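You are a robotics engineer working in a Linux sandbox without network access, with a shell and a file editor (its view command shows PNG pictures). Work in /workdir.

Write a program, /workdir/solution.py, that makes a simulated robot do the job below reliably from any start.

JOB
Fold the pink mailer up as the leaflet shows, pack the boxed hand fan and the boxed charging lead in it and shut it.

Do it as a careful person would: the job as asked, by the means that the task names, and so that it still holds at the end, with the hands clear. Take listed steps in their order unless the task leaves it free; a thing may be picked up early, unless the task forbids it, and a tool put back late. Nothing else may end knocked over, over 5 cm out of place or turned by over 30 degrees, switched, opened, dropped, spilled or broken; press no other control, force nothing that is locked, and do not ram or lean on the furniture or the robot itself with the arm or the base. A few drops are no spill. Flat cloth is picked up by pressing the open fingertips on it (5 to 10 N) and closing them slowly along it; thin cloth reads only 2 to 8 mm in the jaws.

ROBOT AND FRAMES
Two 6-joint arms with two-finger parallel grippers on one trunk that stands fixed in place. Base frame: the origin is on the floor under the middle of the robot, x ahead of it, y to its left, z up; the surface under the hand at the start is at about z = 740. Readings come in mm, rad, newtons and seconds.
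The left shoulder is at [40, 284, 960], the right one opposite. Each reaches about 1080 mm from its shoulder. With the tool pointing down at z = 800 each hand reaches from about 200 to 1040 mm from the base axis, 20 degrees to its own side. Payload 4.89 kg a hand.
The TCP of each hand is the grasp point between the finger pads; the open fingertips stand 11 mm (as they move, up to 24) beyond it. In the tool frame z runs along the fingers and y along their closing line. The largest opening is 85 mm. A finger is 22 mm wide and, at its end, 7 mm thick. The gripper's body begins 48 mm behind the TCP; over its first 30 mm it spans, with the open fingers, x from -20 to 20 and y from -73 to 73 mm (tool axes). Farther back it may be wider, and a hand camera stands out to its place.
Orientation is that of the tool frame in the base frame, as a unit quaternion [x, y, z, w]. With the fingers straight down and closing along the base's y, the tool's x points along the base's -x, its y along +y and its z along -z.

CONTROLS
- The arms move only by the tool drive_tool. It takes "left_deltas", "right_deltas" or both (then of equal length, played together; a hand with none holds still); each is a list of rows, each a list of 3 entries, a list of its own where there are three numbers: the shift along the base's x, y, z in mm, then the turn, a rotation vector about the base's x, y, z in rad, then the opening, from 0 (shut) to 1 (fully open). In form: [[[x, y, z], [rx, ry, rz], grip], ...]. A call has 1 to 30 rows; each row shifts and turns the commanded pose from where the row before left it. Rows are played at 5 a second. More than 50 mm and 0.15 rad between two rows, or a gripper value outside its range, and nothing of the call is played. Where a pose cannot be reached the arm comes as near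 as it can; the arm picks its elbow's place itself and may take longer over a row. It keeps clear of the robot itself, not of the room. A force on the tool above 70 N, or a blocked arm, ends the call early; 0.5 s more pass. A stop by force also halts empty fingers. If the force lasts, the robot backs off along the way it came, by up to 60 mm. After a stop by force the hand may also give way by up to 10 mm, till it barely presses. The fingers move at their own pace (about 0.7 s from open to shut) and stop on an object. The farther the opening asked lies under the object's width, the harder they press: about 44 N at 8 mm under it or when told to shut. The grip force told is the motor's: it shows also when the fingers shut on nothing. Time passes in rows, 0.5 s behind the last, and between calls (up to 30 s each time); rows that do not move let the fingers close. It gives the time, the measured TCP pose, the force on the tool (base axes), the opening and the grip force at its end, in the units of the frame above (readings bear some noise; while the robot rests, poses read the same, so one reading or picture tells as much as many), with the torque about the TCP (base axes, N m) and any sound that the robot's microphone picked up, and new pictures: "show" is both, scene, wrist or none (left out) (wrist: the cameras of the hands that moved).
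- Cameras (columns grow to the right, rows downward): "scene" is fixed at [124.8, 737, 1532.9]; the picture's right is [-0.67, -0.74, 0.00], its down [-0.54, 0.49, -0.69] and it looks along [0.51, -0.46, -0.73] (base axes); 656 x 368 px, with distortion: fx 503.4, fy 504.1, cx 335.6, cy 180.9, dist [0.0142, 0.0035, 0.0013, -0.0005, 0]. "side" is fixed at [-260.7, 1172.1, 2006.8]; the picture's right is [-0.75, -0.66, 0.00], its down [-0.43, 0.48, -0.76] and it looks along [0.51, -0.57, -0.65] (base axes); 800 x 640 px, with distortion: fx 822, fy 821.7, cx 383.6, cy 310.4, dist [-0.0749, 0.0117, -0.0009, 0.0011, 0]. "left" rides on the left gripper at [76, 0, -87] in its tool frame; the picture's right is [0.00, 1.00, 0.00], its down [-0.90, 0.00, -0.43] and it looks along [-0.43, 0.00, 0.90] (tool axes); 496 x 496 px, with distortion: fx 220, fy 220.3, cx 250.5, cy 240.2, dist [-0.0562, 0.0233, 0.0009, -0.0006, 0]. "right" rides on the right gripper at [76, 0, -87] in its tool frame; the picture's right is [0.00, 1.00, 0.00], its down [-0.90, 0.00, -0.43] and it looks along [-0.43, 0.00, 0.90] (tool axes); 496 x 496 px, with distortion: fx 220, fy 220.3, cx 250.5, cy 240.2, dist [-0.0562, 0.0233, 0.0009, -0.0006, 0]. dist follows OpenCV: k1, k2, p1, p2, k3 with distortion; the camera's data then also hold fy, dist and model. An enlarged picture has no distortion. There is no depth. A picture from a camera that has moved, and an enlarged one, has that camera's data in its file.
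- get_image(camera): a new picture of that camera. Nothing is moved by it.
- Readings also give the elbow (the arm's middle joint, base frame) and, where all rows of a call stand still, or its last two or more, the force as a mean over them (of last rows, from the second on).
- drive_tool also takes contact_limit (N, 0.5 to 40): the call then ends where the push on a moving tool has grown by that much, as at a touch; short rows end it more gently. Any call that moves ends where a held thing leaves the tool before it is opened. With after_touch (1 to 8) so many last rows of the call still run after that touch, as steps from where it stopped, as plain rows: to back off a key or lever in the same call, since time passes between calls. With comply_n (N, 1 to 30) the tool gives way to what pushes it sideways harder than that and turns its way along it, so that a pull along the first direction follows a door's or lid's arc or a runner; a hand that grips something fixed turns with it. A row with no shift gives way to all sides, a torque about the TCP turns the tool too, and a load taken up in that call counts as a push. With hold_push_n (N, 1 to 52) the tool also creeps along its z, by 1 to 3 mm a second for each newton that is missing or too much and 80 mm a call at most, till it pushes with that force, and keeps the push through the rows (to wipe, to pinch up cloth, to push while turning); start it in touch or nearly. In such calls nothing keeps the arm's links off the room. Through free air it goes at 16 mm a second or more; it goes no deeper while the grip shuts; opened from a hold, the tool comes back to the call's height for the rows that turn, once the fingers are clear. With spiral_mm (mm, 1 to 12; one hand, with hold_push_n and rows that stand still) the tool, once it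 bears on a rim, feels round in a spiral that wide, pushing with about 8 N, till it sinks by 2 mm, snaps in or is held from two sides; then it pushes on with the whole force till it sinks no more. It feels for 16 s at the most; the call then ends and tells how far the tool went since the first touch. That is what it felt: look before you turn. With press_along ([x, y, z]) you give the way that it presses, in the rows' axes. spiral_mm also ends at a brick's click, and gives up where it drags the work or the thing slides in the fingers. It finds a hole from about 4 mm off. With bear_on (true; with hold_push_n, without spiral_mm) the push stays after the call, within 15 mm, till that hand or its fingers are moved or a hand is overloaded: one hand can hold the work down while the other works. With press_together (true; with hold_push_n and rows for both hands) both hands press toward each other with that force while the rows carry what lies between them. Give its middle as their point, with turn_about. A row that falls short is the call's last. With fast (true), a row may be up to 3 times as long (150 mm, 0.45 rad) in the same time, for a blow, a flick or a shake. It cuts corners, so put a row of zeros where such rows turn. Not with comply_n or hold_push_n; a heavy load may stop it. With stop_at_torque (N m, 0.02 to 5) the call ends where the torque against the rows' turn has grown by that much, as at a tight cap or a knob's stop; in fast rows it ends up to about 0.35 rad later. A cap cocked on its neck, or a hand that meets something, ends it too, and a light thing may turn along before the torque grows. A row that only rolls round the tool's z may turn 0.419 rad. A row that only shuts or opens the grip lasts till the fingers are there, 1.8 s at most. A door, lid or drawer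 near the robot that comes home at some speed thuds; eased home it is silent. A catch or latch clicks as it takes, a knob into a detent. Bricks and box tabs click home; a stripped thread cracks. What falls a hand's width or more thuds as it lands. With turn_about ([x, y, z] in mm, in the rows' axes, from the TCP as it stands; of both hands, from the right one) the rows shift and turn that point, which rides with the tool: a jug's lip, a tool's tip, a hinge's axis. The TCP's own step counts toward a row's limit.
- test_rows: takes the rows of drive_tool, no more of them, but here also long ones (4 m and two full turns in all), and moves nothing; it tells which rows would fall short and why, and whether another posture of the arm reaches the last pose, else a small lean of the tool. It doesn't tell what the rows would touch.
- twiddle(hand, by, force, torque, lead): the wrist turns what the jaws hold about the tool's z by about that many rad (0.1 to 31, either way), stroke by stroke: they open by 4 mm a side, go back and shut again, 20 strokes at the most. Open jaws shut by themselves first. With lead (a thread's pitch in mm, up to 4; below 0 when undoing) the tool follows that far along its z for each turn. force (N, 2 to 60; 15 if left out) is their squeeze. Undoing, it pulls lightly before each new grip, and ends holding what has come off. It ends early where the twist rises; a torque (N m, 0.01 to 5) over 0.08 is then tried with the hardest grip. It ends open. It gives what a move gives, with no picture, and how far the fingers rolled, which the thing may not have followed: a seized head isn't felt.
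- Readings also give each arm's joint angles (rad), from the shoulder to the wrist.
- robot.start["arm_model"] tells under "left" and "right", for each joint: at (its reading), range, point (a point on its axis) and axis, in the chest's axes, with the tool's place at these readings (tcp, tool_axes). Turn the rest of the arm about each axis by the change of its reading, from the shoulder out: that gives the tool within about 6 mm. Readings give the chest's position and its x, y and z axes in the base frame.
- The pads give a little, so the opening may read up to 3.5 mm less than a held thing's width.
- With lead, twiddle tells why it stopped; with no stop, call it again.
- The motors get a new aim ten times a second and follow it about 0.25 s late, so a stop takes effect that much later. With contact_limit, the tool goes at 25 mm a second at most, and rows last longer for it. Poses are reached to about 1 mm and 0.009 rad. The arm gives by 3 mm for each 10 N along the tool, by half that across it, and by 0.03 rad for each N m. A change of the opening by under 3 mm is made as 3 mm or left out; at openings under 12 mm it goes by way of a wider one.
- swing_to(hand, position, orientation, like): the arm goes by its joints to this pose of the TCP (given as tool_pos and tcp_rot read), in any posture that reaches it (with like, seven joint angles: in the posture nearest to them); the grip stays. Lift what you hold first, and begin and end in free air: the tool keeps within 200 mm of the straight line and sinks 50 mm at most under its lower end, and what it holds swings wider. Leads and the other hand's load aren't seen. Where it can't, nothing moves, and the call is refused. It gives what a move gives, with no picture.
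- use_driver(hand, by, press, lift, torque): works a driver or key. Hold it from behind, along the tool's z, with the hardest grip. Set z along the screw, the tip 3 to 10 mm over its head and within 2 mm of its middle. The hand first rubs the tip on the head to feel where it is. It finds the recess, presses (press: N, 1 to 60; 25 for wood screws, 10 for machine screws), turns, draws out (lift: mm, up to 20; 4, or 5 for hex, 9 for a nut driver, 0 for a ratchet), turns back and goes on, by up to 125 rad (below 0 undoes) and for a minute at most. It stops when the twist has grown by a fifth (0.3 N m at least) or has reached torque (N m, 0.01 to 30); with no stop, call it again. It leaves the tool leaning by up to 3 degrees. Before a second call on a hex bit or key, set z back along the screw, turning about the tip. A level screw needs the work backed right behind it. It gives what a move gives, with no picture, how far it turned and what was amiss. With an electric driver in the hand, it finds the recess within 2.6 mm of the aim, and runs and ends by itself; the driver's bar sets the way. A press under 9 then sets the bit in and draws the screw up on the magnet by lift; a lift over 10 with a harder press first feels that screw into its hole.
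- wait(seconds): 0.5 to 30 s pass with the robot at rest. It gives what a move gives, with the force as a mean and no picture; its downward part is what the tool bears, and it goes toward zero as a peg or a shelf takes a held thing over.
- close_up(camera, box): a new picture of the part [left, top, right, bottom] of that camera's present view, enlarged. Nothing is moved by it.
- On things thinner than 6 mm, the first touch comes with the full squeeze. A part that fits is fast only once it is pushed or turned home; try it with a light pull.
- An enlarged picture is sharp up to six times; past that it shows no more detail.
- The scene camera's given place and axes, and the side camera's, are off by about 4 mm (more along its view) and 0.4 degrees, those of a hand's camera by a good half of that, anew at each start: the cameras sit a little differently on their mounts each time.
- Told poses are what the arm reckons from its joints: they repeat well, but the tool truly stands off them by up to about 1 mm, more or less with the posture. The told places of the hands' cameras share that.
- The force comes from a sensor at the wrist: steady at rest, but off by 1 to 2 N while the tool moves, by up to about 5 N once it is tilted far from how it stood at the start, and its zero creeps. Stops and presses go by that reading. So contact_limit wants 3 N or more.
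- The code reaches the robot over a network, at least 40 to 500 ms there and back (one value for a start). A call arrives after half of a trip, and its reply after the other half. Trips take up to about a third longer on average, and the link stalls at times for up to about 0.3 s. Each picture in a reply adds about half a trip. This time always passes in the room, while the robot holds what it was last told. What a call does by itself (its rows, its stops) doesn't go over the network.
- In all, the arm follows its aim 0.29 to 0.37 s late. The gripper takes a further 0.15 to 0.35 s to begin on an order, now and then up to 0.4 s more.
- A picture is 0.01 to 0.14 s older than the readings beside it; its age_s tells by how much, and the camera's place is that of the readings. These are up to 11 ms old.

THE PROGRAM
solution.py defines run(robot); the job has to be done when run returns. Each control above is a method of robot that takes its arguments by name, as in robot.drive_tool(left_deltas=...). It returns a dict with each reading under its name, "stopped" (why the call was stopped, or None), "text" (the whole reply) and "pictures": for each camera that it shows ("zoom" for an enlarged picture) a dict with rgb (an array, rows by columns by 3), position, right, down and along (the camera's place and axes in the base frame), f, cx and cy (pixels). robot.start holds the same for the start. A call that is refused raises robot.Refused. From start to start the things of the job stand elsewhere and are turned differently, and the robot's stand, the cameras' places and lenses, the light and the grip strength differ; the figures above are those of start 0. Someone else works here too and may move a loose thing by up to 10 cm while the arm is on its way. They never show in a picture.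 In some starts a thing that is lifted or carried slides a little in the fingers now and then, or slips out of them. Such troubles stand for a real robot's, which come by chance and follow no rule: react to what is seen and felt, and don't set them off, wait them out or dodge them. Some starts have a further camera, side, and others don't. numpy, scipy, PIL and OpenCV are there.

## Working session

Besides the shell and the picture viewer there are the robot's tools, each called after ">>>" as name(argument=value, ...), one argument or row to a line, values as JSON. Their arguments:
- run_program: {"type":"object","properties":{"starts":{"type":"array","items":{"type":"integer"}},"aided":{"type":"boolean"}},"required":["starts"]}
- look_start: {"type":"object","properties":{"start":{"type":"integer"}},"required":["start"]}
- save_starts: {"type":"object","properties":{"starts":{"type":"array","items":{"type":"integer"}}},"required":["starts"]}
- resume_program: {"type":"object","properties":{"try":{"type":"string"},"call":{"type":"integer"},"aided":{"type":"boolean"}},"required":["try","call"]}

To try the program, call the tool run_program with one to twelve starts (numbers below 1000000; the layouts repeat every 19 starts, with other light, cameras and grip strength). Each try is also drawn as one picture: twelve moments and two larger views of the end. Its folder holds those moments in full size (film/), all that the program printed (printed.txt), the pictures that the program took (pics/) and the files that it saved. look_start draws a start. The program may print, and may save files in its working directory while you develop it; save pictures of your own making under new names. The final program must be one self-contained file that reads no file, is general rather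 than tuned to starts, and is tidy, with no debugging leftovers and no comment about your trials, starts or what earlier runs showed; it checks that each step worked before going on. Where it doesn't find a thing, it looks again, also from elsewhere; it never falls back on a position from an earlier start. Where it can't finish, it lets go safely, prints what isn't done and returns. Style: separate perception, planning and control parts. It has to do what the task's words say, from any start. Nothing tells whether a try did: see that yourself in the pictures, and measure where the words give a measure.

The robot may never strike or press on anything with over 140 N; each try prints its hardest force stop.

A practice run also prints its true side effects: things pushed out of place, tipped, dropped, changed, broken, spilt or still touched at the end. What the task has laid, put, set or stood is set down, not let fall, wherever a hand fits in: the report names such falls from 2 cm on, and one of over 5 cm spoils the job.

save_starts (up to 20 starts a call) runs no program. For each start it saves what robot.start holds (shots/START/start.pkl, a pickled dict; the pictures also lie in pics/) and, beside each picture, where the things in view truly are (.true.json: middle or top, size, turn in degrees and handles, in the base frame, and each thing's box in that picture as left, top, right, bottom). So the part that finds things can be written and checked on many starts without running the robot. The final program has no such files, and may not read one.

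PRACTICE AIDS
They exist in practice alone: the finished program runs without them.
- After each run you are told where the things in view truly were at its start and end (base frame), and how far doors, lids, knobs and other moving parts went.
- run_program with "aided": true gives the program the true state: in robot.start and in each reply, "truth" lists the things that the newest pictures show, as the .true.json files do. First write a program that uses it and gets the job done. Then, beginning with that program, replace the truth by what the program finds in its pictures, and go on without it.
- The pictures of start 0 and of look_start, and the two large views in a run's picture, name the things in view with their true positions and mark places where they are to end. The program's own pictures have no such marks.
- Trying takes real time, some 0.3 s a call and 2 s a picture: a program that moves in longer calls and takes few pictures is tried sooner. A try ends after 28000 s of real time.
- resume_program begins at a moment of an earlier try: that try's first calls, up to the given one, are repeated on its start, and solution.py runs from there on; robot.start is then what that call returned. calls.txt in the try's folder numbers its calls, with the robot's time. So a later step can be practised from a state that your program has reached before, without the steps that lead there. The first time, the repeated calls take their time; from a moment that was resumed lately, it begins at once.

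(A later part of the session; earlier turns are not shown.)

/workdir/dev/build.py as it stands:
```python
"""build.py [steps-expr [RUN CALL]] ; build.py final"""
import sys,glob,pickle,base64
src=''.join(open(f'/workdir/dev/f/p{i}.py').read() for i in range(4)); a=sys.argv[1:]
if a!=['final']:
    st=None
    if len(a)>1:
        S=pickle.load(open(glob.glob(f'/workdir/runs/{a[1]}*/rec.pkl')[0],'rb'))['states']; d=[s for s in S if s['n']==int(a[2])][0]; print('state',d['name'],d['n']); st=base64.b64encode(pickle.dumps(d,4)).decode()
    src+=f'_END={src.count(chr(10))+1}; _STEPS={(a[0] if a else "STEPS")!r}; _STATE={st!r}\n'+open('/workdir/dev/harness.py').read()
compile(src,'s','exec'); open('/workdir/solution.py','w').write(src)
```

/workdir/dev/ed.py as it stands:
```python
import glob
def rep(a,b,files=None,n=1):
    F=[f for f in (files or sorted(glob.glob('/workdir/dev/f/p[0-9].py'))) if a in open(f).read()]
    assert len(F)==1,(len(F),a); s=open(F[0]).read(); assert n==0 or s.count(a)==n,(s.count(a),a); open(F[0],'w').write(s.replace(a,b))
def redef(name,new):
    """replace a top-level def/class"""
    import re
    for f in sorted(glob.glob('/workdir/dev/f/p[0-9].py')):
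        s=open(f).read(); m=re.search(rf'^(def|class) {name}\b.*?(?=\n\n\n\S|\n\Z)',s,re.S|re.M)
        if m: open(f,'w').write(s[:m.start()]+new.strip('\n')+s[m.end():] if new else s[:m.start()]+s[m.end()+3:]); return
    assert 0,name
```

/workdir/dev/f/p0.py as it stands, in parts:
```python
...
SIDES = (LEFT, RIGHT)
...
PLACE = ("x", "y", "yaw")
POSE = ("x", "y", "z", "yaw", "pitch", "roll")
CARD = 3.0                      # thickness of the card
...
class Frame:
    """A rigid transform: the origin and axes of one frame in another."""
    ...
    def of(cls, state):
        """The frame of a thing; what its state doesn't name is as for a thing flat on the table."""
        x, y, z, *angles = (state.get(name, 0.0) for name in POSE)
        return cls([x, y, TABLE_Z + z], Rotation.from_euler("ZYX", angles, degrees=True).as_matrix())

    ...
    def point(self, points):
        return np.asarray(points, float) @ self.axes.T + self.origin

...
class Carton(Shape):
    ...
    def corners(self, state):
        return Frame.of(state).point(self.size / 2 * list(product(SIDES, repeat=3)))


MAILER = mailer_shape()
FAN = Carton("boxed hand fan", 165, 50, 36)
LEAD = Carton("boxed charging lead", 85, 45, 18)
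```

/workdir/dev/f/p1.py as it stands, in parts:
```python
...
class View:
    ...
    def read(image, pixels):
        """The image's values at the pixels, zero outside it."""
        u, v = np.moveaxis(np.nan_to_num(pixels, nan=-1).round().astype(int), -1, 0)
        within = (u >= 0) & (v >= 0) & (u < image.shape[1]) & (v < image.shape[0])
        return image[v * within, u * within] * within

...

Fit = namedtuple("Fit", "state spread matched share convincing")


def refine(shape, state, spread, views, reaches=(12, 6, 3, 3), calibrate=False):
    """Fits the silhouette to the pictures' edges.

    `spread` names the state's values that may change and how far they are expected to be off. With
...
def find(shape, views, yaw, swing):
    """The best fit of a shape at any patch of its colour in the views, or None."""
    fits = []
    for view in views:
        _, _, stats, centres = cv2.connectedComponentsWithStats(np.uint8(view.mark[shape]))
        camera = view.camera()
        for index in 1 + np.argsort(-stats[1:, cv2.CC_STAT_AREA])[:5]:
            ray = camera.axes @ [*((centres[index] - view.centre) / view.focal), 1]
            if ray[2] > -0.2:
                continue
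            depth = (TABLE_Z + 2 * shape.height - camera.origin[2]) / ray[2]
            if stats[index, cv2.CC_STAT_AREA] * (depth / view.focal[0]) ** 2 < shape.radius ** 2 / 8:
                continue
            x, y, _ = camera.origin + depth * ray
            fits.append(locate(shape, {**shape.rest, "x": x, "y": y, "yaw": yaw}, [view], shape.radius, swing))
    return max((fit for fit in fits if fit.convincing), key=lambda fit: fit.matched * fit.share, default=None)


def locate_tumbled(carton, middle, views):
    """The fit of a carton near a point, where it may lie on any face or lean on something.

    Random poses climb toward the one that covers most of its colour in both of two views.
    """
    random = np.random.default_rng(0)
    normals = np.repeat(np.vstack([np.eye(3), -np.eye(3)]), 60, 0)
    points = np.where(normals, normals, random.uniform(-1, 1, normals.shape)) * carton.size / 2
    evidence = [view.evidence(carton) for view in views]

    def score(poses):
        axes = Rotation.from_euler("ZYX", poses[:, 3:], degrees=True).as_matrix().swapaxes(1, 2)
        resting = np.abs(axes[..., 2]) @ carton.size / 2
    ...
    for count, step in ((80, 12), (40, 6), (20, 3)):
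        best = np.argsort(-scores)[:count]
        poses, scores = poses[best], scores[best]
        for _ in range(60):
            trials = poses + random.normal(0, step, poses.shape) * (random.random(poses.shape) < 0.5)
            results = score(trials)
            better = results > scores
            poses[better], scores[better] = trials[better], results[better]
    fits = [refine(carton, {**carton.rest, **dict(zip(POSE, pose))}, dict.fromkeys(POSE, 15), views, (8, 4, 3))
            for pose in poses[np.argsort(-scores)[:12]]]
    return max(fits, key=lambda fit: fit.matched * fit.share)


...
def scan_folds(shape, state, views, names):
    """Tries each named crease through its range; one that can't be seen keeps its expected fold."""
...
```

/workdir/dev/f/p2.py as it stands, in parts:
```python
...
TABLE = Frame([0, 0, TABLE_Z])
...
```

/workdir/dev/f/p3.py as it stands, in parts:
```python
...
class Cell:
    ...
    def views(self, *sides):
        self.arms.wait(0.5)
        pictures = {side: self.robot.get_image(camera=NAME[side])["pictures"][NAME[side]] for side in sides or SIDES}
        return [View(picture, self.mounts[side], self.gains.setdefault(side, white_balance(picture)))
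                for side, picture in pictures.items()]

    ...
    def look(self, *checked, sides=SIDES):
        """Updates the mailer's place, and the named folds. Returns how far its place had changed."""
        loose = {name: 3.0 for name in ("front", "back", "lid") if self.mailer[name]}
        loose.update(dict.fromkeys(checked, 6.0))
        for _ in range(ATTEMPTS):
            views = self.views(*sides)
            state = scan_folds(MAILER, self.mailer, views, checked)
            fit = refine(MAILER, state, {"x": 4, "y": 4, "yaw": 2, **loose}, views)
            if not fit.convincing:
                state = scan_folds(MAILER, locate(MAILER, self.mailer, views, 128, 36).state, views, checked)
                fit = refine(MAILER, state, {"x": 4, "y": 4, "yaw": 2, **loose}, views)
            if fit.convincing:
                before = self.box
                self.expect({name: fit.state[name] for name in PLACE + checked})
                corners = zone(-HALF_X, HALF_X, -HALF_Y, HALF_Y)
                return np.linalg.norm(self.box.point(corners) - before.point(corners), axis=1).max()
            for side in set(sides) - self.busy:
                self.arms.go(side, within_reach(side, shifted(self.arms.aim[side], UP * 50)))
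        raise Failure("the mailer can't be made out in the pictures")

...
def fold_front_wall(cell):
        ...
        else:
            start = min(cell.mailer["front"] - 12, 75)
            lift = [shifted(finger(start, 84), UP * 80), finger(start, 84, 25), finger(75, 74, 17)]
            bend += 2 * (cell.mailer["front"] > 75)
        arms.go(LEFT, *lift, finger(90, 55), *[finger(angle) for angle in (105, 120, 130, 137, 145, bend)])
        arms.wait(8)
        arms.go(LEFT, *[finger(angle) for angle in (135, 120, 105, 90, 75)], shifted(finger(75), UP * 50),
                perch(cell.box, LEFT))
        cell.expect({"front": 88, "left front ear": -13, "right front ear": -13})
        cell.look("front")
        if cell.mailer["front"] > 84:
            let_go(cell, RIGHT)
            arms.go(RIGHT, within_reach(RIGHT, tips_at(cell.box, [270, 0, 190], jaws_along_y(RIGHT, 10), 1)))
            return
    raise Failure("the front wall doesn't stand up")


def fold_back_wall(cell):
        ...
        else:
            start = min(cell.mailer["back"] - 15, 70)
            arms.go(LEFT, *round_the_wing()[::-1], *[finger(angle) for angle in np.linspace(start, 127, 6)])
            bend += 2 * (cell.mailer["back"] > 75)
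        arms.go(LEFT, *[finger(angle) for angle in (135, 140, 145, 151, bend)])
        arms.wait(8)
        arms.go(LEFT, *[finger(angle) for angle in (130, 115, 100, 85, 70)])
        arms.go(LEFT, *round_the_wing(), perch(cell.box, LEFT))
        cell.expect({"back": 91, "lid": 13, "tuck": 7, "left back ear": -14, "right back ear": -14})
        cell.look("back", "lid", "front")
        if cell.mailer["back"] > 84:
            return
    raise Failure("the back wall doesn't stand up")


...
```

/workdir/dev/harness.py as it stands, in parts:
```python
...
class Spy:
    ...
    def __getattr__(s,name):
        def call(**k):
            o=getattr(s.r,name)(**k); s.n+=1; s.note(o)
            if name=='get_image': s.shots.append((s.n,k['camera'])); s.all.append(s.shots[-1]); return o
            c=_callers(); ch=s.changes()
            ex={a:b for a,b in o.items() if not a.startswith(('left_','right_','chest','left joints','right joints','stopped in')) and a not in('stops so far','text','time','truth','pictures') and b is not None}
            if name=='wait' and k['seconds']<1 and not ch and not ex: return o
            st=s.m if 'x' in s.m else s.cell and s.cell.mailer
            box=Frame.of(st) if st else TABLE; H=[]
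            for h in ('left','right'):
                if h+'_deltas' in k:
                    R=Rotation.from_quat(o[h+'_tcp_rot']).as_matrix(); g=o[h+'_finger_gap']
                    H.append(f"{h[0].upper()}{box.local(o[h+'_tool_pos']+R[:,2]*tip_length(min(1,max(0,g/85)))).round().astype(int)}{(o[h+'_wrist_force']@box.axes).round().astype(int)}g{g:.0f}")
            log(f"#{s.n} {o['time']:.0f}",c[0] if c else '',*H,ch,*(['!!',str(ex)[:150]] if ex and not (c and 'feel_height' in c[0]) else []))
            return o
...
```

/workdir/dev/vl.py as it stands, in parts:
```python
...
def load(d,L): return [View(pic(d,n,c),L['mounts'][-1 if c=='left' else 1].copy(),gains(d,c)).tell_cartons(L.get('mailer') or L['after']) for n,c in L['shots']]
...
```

```bash
cd /workdir/dev; python3 - <<'E'
import re
s=open('harness.py').read()
s=s.replace("box=Frame.of(st) if st else TABLE","box=Frame.of({a:st[a] for a in PLACE}) if st else TABLE")
open('harness.py','w').write(s)
E
ls ../runs | tail -8; grep -n "sight#" ../runs/044*/log.txt | sed -E 's/ +/ /g'; nproc; python3 - <<'E'
import pickle,glob
R=pickle.load(open(glob.glob('/workdir/runs/044*/rec.pkl')[0],'rb'))
print(R['sights'][3]['truth'])
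E
```

```text
041_start30
041_start32
041_start37
042_start5
043_start11
043_start13
043_start4
044_start4
3: sight#209 lead s1 [480.1 60.4 9. ] [23.6 0. 0. ] [-1.1 -0.3 0. ] n95 s0.95 0.2s
5: sight#212 fan s1 [412.7 301.5 18. ] [-87.2 0. 0. ] [-0.9 -2. 0. ] n115 s0.98 0.4s
20: sight#235 lead i2 [373.4 32.4 9.4] [25.1 -2. -4.7] [-0.6 0.3 0.4] n173 s0.95 1.6s
39: sight#259 lead i2 [179.3 -4.8 9.5] [ 1.2 -3.3 9. ] [ 1.7 -59.1 -98.5] n148 s0.93 1.4s
58: sight#283 lead i2 [15.2 -7.6 19.6] [ 1.2 -15.6 -2.5] [-0.8 1.1 7.6] n116 s0.65 1.7s
77: sight#307 lead i2 [ 20.4 -11.8 11. ] [-6.5 1.2 4.5] [-1.1 -0. -1. ] n127 s0.72 1.8s
93: sight#329 lead i2 [-0.8 -1.5 9.9] [-0.1 -0.1 1.4] [-1.5 -0. -2.1] n140 s0.76 1.3s
101: sight#341 lead i2 [-2.1 37.3 6.3] [ 0.6 1.6 18.6] [ 1.2 0.8 -5.7] n146 s0.84 2.1s
106: sight#349 fan i2 [301.6 272.1 18.4] [-86.3 -0.1 179.5] [-0.9 -0. 0.4] n220 s0.90 1.8s
125: sight#373 fan i2 [165.1 -7.1 62.1] [ 0.5 -34.9 -0.8] [-0.8 -0.6 0.1] n207 s0.90 1.4s
144: sight#397 fan i2 [ 52.9 -17.1 65.7] [ -1.8 -35.1 2.1] [ 0. -0.2 0.7] n208 s0.83 1.3s
163: sight#421 fan i2 [ 7.5 -19.6 21. ] [ 5.2 -0.3 -5.5] [ 1.4 0.1 -0. ] n182 s0.81 1.2s
182: sight#445 fan i2 [133. -5.4 77.6] [ 0.4 -54.4 -0.8] [-0.9 -0.6 -0.4] n252 s0.94 1.3s
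198: sight#467 fan i2 [ 1.4 -16.1 21.1] [-0.7 0.4 6. ] [0.6 0.3 0.1] n166 s0.77 1.2s
2
{'name': 'boxed charging lead', 'centre': [636.0, -30.0, 848.0], 'size': [85.0, 45.0, 18.0], 'yaw': 89.0, 'tilt': 5, 'foot_top_z': [836.0, 861.0]}
```

```bash
cd /workdir/dev; cat > t3.py <<'E'
from vl import *
d=glob.glob('/workdir/runs/044*')[0]; R=pickle.load(open(d+'/rec.pkl','rb'))
for L in R['sights']:
    if L['by']!='inspect_carton': continue
    c={FAN.name:FAN,LEAD.name:LEAD}[L['shape']]; V=load(d,L); st=L['after']; box=Frame.of(L['mailer'])
    f=refine(c,st,dict.fromkeys(POSE,15),V,(3,))
    roll=90*round(st['roll']/90); fl={**st,'pitch':0,'roll':roll,'z':c.size[1 if roll%180 else 2]/2+CARD/2}
    g=refine(c,fl,{'x':15,'y':15,'yaw':15,'z':0.3},V,(8,4,3))
    print(L['shots'][-1],c.name[-4:],'free',f.matched,round(f.share,2),Frame.of(f.state).origin-L['truth']['centre'],'flat',g.matched,round(g.share,2),Frame.of(g.state).origin-L['truth']['centre'],round((g.state['yaw']-L['truth']['yaw']+90)%180-90,1),'ratio %.2f'%(g.matched*g.share/f.matched/f.share),L['truth']['tilt'])
E
python3 t3.py; python3 vl.py 044 283 341
```

```text
(235, 'right') lead free 172 0.95 [-0.7  0.3  0.6] flat 144 0.86 [-0.9  0.1  1.4] -0.3 ratio 0.76 0
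(259, 'right') lead free 146 0.91 [  1.8 -59.1 -98.7] flat 128 0.75 [  0.7 -58.5 -97.5] 1.8 ratio 0.72 5
(283, 'right') lead free 117 0.65 [-0.8  1.1  7.6] flat 128 0.68 [-1.   0.5 -1.4] -0.6 ratio 1.15 0
(307, 'right') lead free 128 0.73 [-1.1  0.  -1.4] flat 143 0.72 [-0.4  0.1 -1.5] -0.4 ratio 1.10 0
(329, 'right') lead free 138 0.76 [-1.5 -0.1 -1.9] flat 136 0.74 [-1.5 -0.  -1.5] 0.1 ratio 0.96 0
(341, 'right') lead free 147 0.84 [ 1.5  0.9 -6.5] flat 135 0.73 [-0.2  0.7 -1.6] 0.4 ratio 0.79 0
(349, 'right')  fan free 220 0.9 [-0.9 -0.   0.4] flat 221 0.9 [-1.1 -0.2  1.1] -0.1 ratio 1.01 0
(373, 'right')  fan free 206 0.89 [-0.7 -0.6  0.1] flat 68 0.26 [ -4.3   5.  -42.5] 2.9 ratio 0.09 35
(397, 'right')  fan free 208 0.83 [ 0.  -0.2  0.7] flat 40 0.16 [  2.    1.6 -45.5] -0.3 ratio 0.04 35
(421, 'right')  fan free 177 0.78 [ 1.5  0.  -0.2] flat 148 0.69 [ 0.4  0.  -1.1] -0.4 ratio 0.73 0
(445, 'right')  fan free 251 0.94 [-0.9 -0.5 -0.5] flat 31 0.12 [ -5.   -8.5 -58.5] 4.9 ratio 0.02 54
(467, 'right')  fan free 166 0.77 [ 0.6  0.2 -0. ] flat 163 0.73 [-0.3  0.2 -1. ] -0.5 ratio 0.93 0
```

View /workdir/pics/a.png

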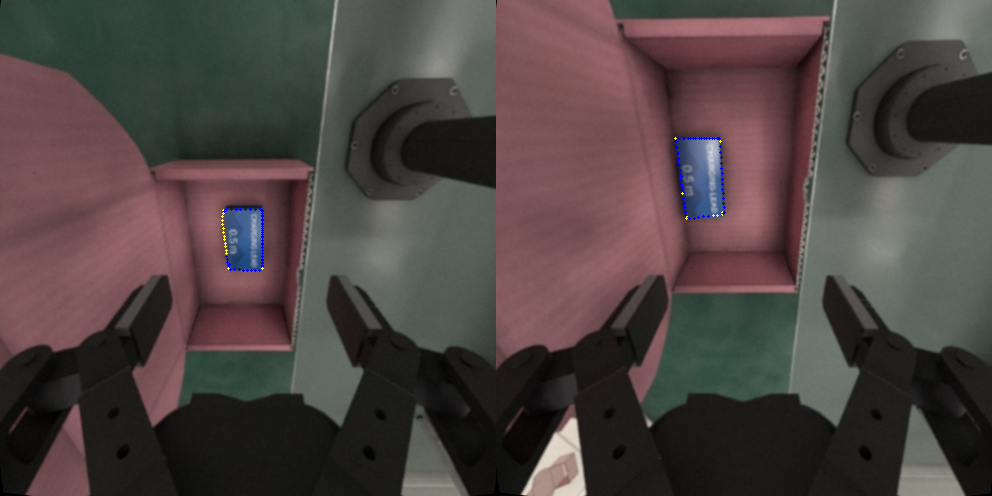

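```bash
cd /workdir/dev; python3 - <<'E'
from ed import *
rep('''    fits = [refine(carton, {**carton.rest, **dict(zip(POSE, pose))}, dict.fromkeys(POSE, 15), views, (8, 4, 3))
            for pose in poses[np.argsort(-scores)[:12]]]
    return max(fits, key=lambda fit: fit.matched * fit.share)
''','''    states = [{**carton.rest, **dict(zip(POSE, pose))} for pose in poses[np.argsort(-scores)[:12]]]
    free = max((refine(carton, state, dict.fromkeys(POSE, 15), views, (8, 4, 3)) for state in states), key=merit)
    flat = refine(carton, carton.lying_flat(free.state), {**dict.fromkeys(PLACE, 15), "z": 0.5}, views, (8, 4, 3))
    return flat if flat.convincing and merit(flat) > 0.6 * merit(free) else free
''')
rep('''    Random poses climb toward the one that covers most of its colour in both of two views.
''','''    Random poses climb toward the one that covers most of its colour in both of two views. It is
    taken to lie flat unless that fits much worse.
''')
rep('''key=lambda fit: fit.matched * fit.share, default=None)''','''key=merit, default=None)''')
rep('''Fit = namedtuple("Fit", "state spread matched share convincing")
''','''Fit = namedtuple("Fit", "state spread matched share convincing")


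def merit(fit):
    return fit.matched * fit.share
''')
rep('''        return Frame.of(state).point(self.size / 2 * list(product(SIDES, repeat=3)))
''','''        return Frame.of(state).point(self.size / 2 * list(product(SIDES, repeat=3)))

    def lying_flat(self, state):
        """The nearest state in which it lies on a long face, on the table or on the mailer's floor."""
        roll = 90 * round(state["roll"] / 90)
        return {**state, "z": (self.size[1 if roll % 180 else 2] + CARD) / 2, "pitch": 0.0, "roll": roll}
''')
E
cat > t4.py <<'E'
from vl import *
for d in sorted(glob.glob('/workdir/runs/043*')):
    R=pickle.load(open(d+'/rec.pkl','rb'))
    for L in R['looks']:
        if 'front' in L['checked']:
            print(d[-7:],L['shots'][-1][0],L['by'],*[f"{k}={L['after'][k]:.0f}/{L['truth'].get(k,np.nan):.0f}{'?'*(k not in L['fresh'])}" for k in ('front','back','lid','left front ear','right front ear','left back ear','right back ear','tuck','left wing','left wall','left inner')],np.array([L['after'][k]-L['truth'][k] for k in PLACE]),L['truth']['tilt'])
E
python3 t4.py
```

```text
start11 31 ['fold_front_wall:950', 'run:1431'] front=86/87 back=0/0 lid=0/0 left front ear=-13/-13 right front ear=-13/-13 left back ear=0/0 right back ear=0/0 tuck=0/nan? left wing=0/0? left wall=0/0 left inner=0/0? [-0.8 -0.4  0.4] 0
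start11 75 ['fold_back_wall:993', 'run:1431'] front=84/85? back=88/89? lid=1/0 left front ear=-13/-13 right front ear=-13/-13 left back ear=-14/-17 right back ear=-14/-17 tuck=7/13 left wing=0/0 left wall=0/0 left inner=0/0? [-0.1 -0.3  0.3] 0
start11 90 ['fold_ears:1025', 'fold_all_ears:1065'] front=85/88? back=74/74? lid=0/0 left front ear=90/91 right front ear=-13/-13 left back ear=91/89 right back ear=-14/-17 tuck=7/13? left wing=0/0 left wall=0/0 left inner=0/-0? [-0.8 -0.4  0.3] 0
start11 113 ['fold_ears:1025', 'fold_all_ears:1068'] front=86/87? back=73/73? lid=1/0 left front ear=90/91 right front ear=90/90 left back ear=90/89 right back ear=91/90 tuck=7/13? left wing=0/0 left wall=0/-0 left inner=0/1 [-0.2 -0.4  0.3] 0
start11 127 ['square_walls:1058', 'fold_all_ears:1069'] front=87/88? back=87/86? lid=-7/-7? left front ear=90/91 right front ear=90/90 left back ear=90/89 right back ear=90/90 tuck=7/13? left wing=0/0 left wall=0/-0 left inner=0/1 [-0.4 -0.4  0.2] 0
start13 31 ['fold_front_wall:950', 'run:1431'] front=85/88 back=0/-0 lid=0/0 left front ear=-13/-17 right front ear=-13/-17 left back ear=0/0 right back ear=0/0 tuck=0/nan? left wing=0/nan? left wall=0/0 left inner=0/0? [-0.4  1.5 -0.5] 0
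start13 75 ['fold_back_wall:993', 'run:1431'] front=81/85? back=90/89? lid=4/6 left front ear=-13/-17 right front ear=-13/-17 left back ear=-14/-14 right back ear=-14/-14 tuck=7/15 left wing=0/0 left wall=0/0 left inner=0/0? [-0.6  0.7  0. ] 0
start13 90 ['fold_ears:1025', 'fold_all_ears:1065'] front=88/88? back=74/74? lid=5/6 left front ear=90/93 right front ear=-13/-17 left back ear=91/90 right back ear=-14/-14 tuck=7/15 left wing=0/0 left wall=0/0 left inner=0/-0? [-0.8  0.4 -0.1] 0
start13 113 ['fold_ears:1025', 'fold_all_ears:1068'] front=82/83? back=72/72? lid=5/6 left front ear=90/93 right front ear=91/90 left back ear=90/90 right back ear=91/88 tuck=7/14? left wing=0/0 left wall=0/-0 left inner=0/1 [-0.9  0.4 -0. ] 0
start13 127 ['square_walls:1058', 'fold_all_ears:1069'] front=89/89? back=87/88? lid=-7/-7? left front ear=90/93 right front ear=90/90 left back ear=90/90 right back ear=90/88 tuck=7/14? left wing=0/0 left wall=0/-0 left inner=0/1 [-0.8  0.3 -0. ] 0
_start4 31 ['fold_front_wall:950', 'run:1431'] front=85/88 back=0/-0 lid=0/0 left front ear=-13/-18 right front ear=-13/-18 left back ear=0/0 right back ear=0/0 tuck=0/nan? left wing=0/0? left wall=0/0 left inner=0/0? [-0.1  0.3 -0.7] 0
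_start4 75 ['fold_back_wall:993', 'run:1431'] front=83/86? back=87/89? lid=3/0 left front ear=-13/-18 right front ear=-13/-18 left back ear=-14/-16 right back ear=-14/-16 tuck=7/13 left wing=0/0 left wall=0/0 left inner=0/0? [ 0.8 -0.   0.1] 0
_start4 90 ['fold_ears:1025', 'fold_all_ears:1065'] front=88/89? back=74/74? lid=0/0 left front ear=90/92 right front ear=-13/-18 left back ear=91/90 right back ear=-14/-16 tuck=7/13? left wing=0/0 left wall=0/0 left inner=0/-0? [ 0.2 -0.2  0. ] 0
_start4 113 ['fold_ears:1025', 'fold_all_ears:1068'] front=87/88? back=72/72? lid=1/0 left front ear=90/92 right front ear=90/90 left back ear=90/90 right back ear=91/89 tuck=7/13? left wing=0/0 left wall=0/-0 left inner=0/1 [ 0.2 -0.6  0.1] 0
_start4 127 ['square_walls:1058', 'fold_all_ears:1069'] front=88/89? back=88/72? lid=-5/-7? left front ear=90/92 right front ear=90/90 left back ear=90/90 right back ear=90/89 tuck=7/13? left wing=0/0 left wall=0/-0 left inner=0/1 [ 0.6 -0.6  0.1] 0
```

```bash
cd /workdir/dev; cat > t4.py <<'E'
from vl import *
for d in sorted(glob.glob('/workdir/runs/043*')):
    R=pickle.load(open(d+'/rec.pkl','rb'))
    for L in R['looks']:
        V=load(d,L); ch=L['checked']; b=dict(L['before'])
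        for k in b:
            if b[k] in (-13,-14): b[k]=-16
        if b['tuck']==7: b['tuck']=12
        loose={n:3.0 for n in b if n.endswith(("front", "back", "lid","tuck","ear")) and b[n]}; loose.update(dict.fromkeys(ch,6.0))
        st=scan_folds(MAILER,b,V,ch); f=refine(MAILER,st,{"x": 4, "y": 4, "yaw": 2, **loose},V); a=f.state
        if L['shots'][-1][0]>130 and not ch: continue
        print(d[-7:],L['shots'][-1][0],L['by'][0],*[f"{k}={a[k]:.0f}({L['after'][k]:.0f})/{L['truth'].get(k,np.nan):.0f}" for k in ch if 'ear' not in k],np.array([a[k]-L['truth'][k] for k in PLACE]),np.array([L['after'][k]-L['truth'][k] for k in PLACE]),f.matched,round(f.share,2))
E
python3 t4.py
```

```text
start11 13 approach:791 [-0.7  0.1 -0.4] [-0.7  0.1 -0.4] 420 0.92
start11 19 approach:791 [-0.6  0.3 -0.4] [-0.6  0.3 -0.4] 215 0.97
start11 31 fold_front_wall:950 front=88(86)/87 [-0.8 -0.4  0.4] [-0.8 -0.4  0.4] 309 0.86
start11 38 approach:791 [-0.8 -0.6  0.4] [-0.8 -0.7  0.4] 365 0.85
start11 47 slide:863 [-1.   0.5 -0.2] [-1.   0.4 -0.1] 288 0.78
start11 51 approach:791 [-0.8  0.5 -0.1] [-0.8  0.4 -0.1] 322 0.85
start11 57 approach:791 [-1.6 -0.9  0.1] [-1.6 -0.9  0.1] 161 0.83
start11 75 fold_back_wall:993 back=89(88)/89 lid=-0(1)/0 front=86(84)/85 [-0.1 -0.3  0.3] [-0.1 -0.3  0.3] 220 0.64
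start11 90 fold_ears:1025 back=74(74)/74 lid=0(0)/0 front=86(85)/88 [-0.8 -0.4  0.3] [-0.8 -0.4  0.3] 157 0.83
start11 94 approach:791 [-0.8 -1.   0.2] [-0.8 -1.   0.2] 185 0.84
start11 113 fold_ears:1025 back=73(73)/73 lid=1(1)/0 front=86(86)/87 [-0.2 -0.4  0.3] [-0.2 -0.4  0.3] 178 0.86
start11 127 square_walls:1058 back=87(87)/86 lid=-7(-7)/-7 front=87(87)/88 [-0.4 -0.4  0.2] [-0.4 -0.4  0.2] 189 0.9
start11 143 inspect:1134 right wall=37(37)/35 right inner=15(15)/18 [-0.6 -0.2  0.2] [-0.6 -0.2  0.2] 186 0.87
start11 179 inspect:1134 left wall=38(38)/38 left inner=15(15)/14 [-0.5 -0.   0.3] [-0.5 -0.   0.3] 163 0.77
start11 205 fold_side_walls:1164 lid=-7(-7)/-8 [-0.8  0.8  0.2] [-0.8  0.8  0.2] 203 0.87
start11 295 approach:791 lid=-9(-9)/-8 [-1.1  0.1 -0.2] [-1.1  0.1 -0.2] 257 0.85
start11 307 fold_wings:1336 lid=-10(-10)/-8 left wing=1(1)/0 right wing=1(1)/0 [-0.1  0.2  0.1] [-0.1  0.1  0.1] 309 0.77
start11 330 shut_lid:1386 lid=90(90)/90 tuck=90(90)/89 left wing=90(90)/89 right wing=90(90)/89 [-0.2  0.5  0.4] [-0.2  0.5  0.4] 266 0.82
start13 13 approach:791 [-0.9  0.9 -0.4] [-0.9  0.9 -0.4] 423 0.92
start13 19 approach:791 [-0.3  0.3 -0.4] [-0.3  0.3 -0.4] 205 0.87
start13 31 fold_front_wall:950 front=88(85)/88 [-0.4  1.3 -0.5] [-0.4  1.5 -0.5] 323 0.86
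start13 38 approach:791 [ 0.1  0.5 -0.4] [ 0.1  0.5 -0.5] 396 0.87
start13 47 slide:863 [-0.3  0.5 -0.4] [-0.3  0.5 -0.5] 312 0.87
start13 51 approach:791 [-0.7  0.5 -0.5] [-0.7  0.5 -0.5] 325 0.83
start13 57 approach:791 [-0.5  2.  -0.4] [-0.5  2.  -0.4] 164 0.84
start13 75 fold_back_wall:993 back=90(90)/89 lid=5(4)/6 front=85(81)/85 [-0.6  0.6  0. ] [-0.6  0.7  0. ] 213 0.7
start13 90 fold_ears:1025 back=74(74)/74 lid=5(5)/6 front=88(88)/88 [-0.8  0.4 -0.1] [-0.8  0.4 -0.1] 166 0.86
start13 94 approach:791 [-0.9  0.1 -0.1] [-0.9  0.  -0.1] 190 0.84
start13 113 fold_ears:1025 back=72(72)/72 lid=5(5)/6 front=82(82)/83 [-0.9  0.4 -0. ] [-0.9  0.4 -0. ] 196 0.91
start13 127 square_walls:1058 back=87(87)/88 lid=-7(-7)/-7 front=89(89)/89 [-0.8  0.3 -0. ] [-0.8  0.3 -0. ] 194 0.9
start13 143 inspect:1134 right wall=36(36)/35 right inner=16(16)/19 [-0.7  0.3  0. ] [-0.7  0.3  0. ] 190 0.88
start13 179 inspect:1134 left wall=37(36)/35 left inner=16(16)/14 [-1.2 -0.2 -0.2] [-1.2 -0.2 -0.2] 170 0.79
start13 206 fold_side_walls:1164 lid=-7(-7)/-8 [-0.1 -0.5  0.2] [-0.1 -0.5  0.2] 195 0.84
start13 309 approach:791 lid=-8(-8)/-8 [-0.5  0.  -0.1] [-0.5  0.  -0.1] 255 0.87
start13 321 fold_wings:1336 lid=-11(-11)/-9 left wing=0(0)/0 right wing=2(2)/-0 [-0.8 -0.2 -0.4] [-0.8 -0.2 -0.4] 304 0.77
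start13 344 shut_lid:1386 lid=90(90)/90 tuck=90(90)/90 left wing=90(90)/89 right wing=90(90)/89 [-0.6  0.7 -0.1] [-0.6  0.7 -0.1] 255 0.81
_start4 13 approach:791 [ 0.4 -0.1 -0.3] [ 0.4 -0.1 -0.3] 365 0.91
_start4 19 approach:791 [ 1.4 -0.4 -0.2] [ 1.4 -0.4 -0.2] 186 0.88
_start4 31 fold_front_wall:950 front=88(85)/88 [ 0.3  0.1 -0.6] [-0.1  0.3 -0.7] 305 0.89
_start4 38 approach:791 [ 0.9  0.2 -0.6] [ 0.9  0.2 -0.6] 359 0.86
_start4 47 slide:863 [ 0.4 -0.8 -0.2] [ 0.4 -0.8 -0.2] 329 0.82
_start4 51 approach:791 [ 0.1 -0.1 -0.3] [ 0.1 -0.  -0.3] 331 0.78
_start4 57 approach:791 [ 0.8  1.9 -0.3] [ 0.8  1.9 -0.3] 159 0.85
_start4 75 fold_back_wall:993 back=89(87)/89 lid=-0(3)/0 front=86(83)/86 [ 0.7 -0.2  0.1] [ 0.8 -0.   0.1] 218 0.72
_start4 90 fold_ears:1025 back=74(74)/74 lid=0(0)/0 front=88(88)/89 [ 0.1 -0.2  0. ] [ 0.2 -0.2  0. ] 159 0.89
_start4 94 approach:791 [ 0.2 -0.   0. ] [ 0.2 -0.   0. ] 179 0.8
_start4 113 fold_ears:1025 back=72(72)/72 lid=1(1)/0 front=87(87)/88 [ 0.2 -0.6  0.1] [ 0.2 -0.6  0.1] 188 0.92
_start4 127 square_walls:1058 back=88(88)/72 lid=-5(-5)/-7 front=88(88)/89 [ 0.6 -0.6  0.1] [ 0.6 -0.6  0.1] 191 0.91
_start4 143 inspect:1134 right wall=38(38)/36 right inner=16(16)/16 [ 0.9 -0.6  0.1] [ 0.9 -0.6  0.1] 180 0.87
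_start4 178 inspect:1134 left wall=38(38)/37 left inner=16(16)/13 [-0.   1.2 -0.4] [-0.   1.2 -0.4] 169 0.73
_start4 206 fold_side_walls:1164 lid=-10(-10)/-7 [ 0.8  0.9 -0. ] [ 0.8  0.9 -0. ] 207 0.94
_start4 275 approach:791 lid=-12(-12)/-9 [ 0.3  0.6 -0.8] [ 0.3  0.6 -0.8] 236 0.85
_start4 287 fold_wings:1336 lid=-10(-10)/-9 left wing=1(1)/0 right wing=1(1)/0 [-0.3 -0.4  0.1] [-0.3 -0.4  0.1] 316 0.8
_start4 311 shut_lid:1386 lid=90(90)/90 tuck=90(90)/90 left wing=90(90)/89 right wing=90(90)/89 [-0.2 -0.4  0.1] [-0.2 -0.4  0.1] 259 0.81
```

```bash
cd /workdir/dev; python3 - <<'E'
from ed import *
rep('''        loose = {name: 3.0 for name in ("front", "back", "lid") if self.mailer[name]}
''','''        loose = {name: 3.0 for name in MAILER.rest
                 if self.mailer[name] and name.endswith(("front", "back", "lid", "tuck", "ear"))}
''')
rep('''"left front ear": -13, "right front ear": -13''','''"left front ear": -16, "right front ear": -16''')
rep('''{"back": 91, "lid": 13, "tuck": 7, "left back ear": -14, "right back ear": -14}''','''{"back": 90, "lid": 6, "tuck": 12, "left back ear": -16, "right back ear": -16}''')
E
python3 build.py
```

```text
(no output)
```

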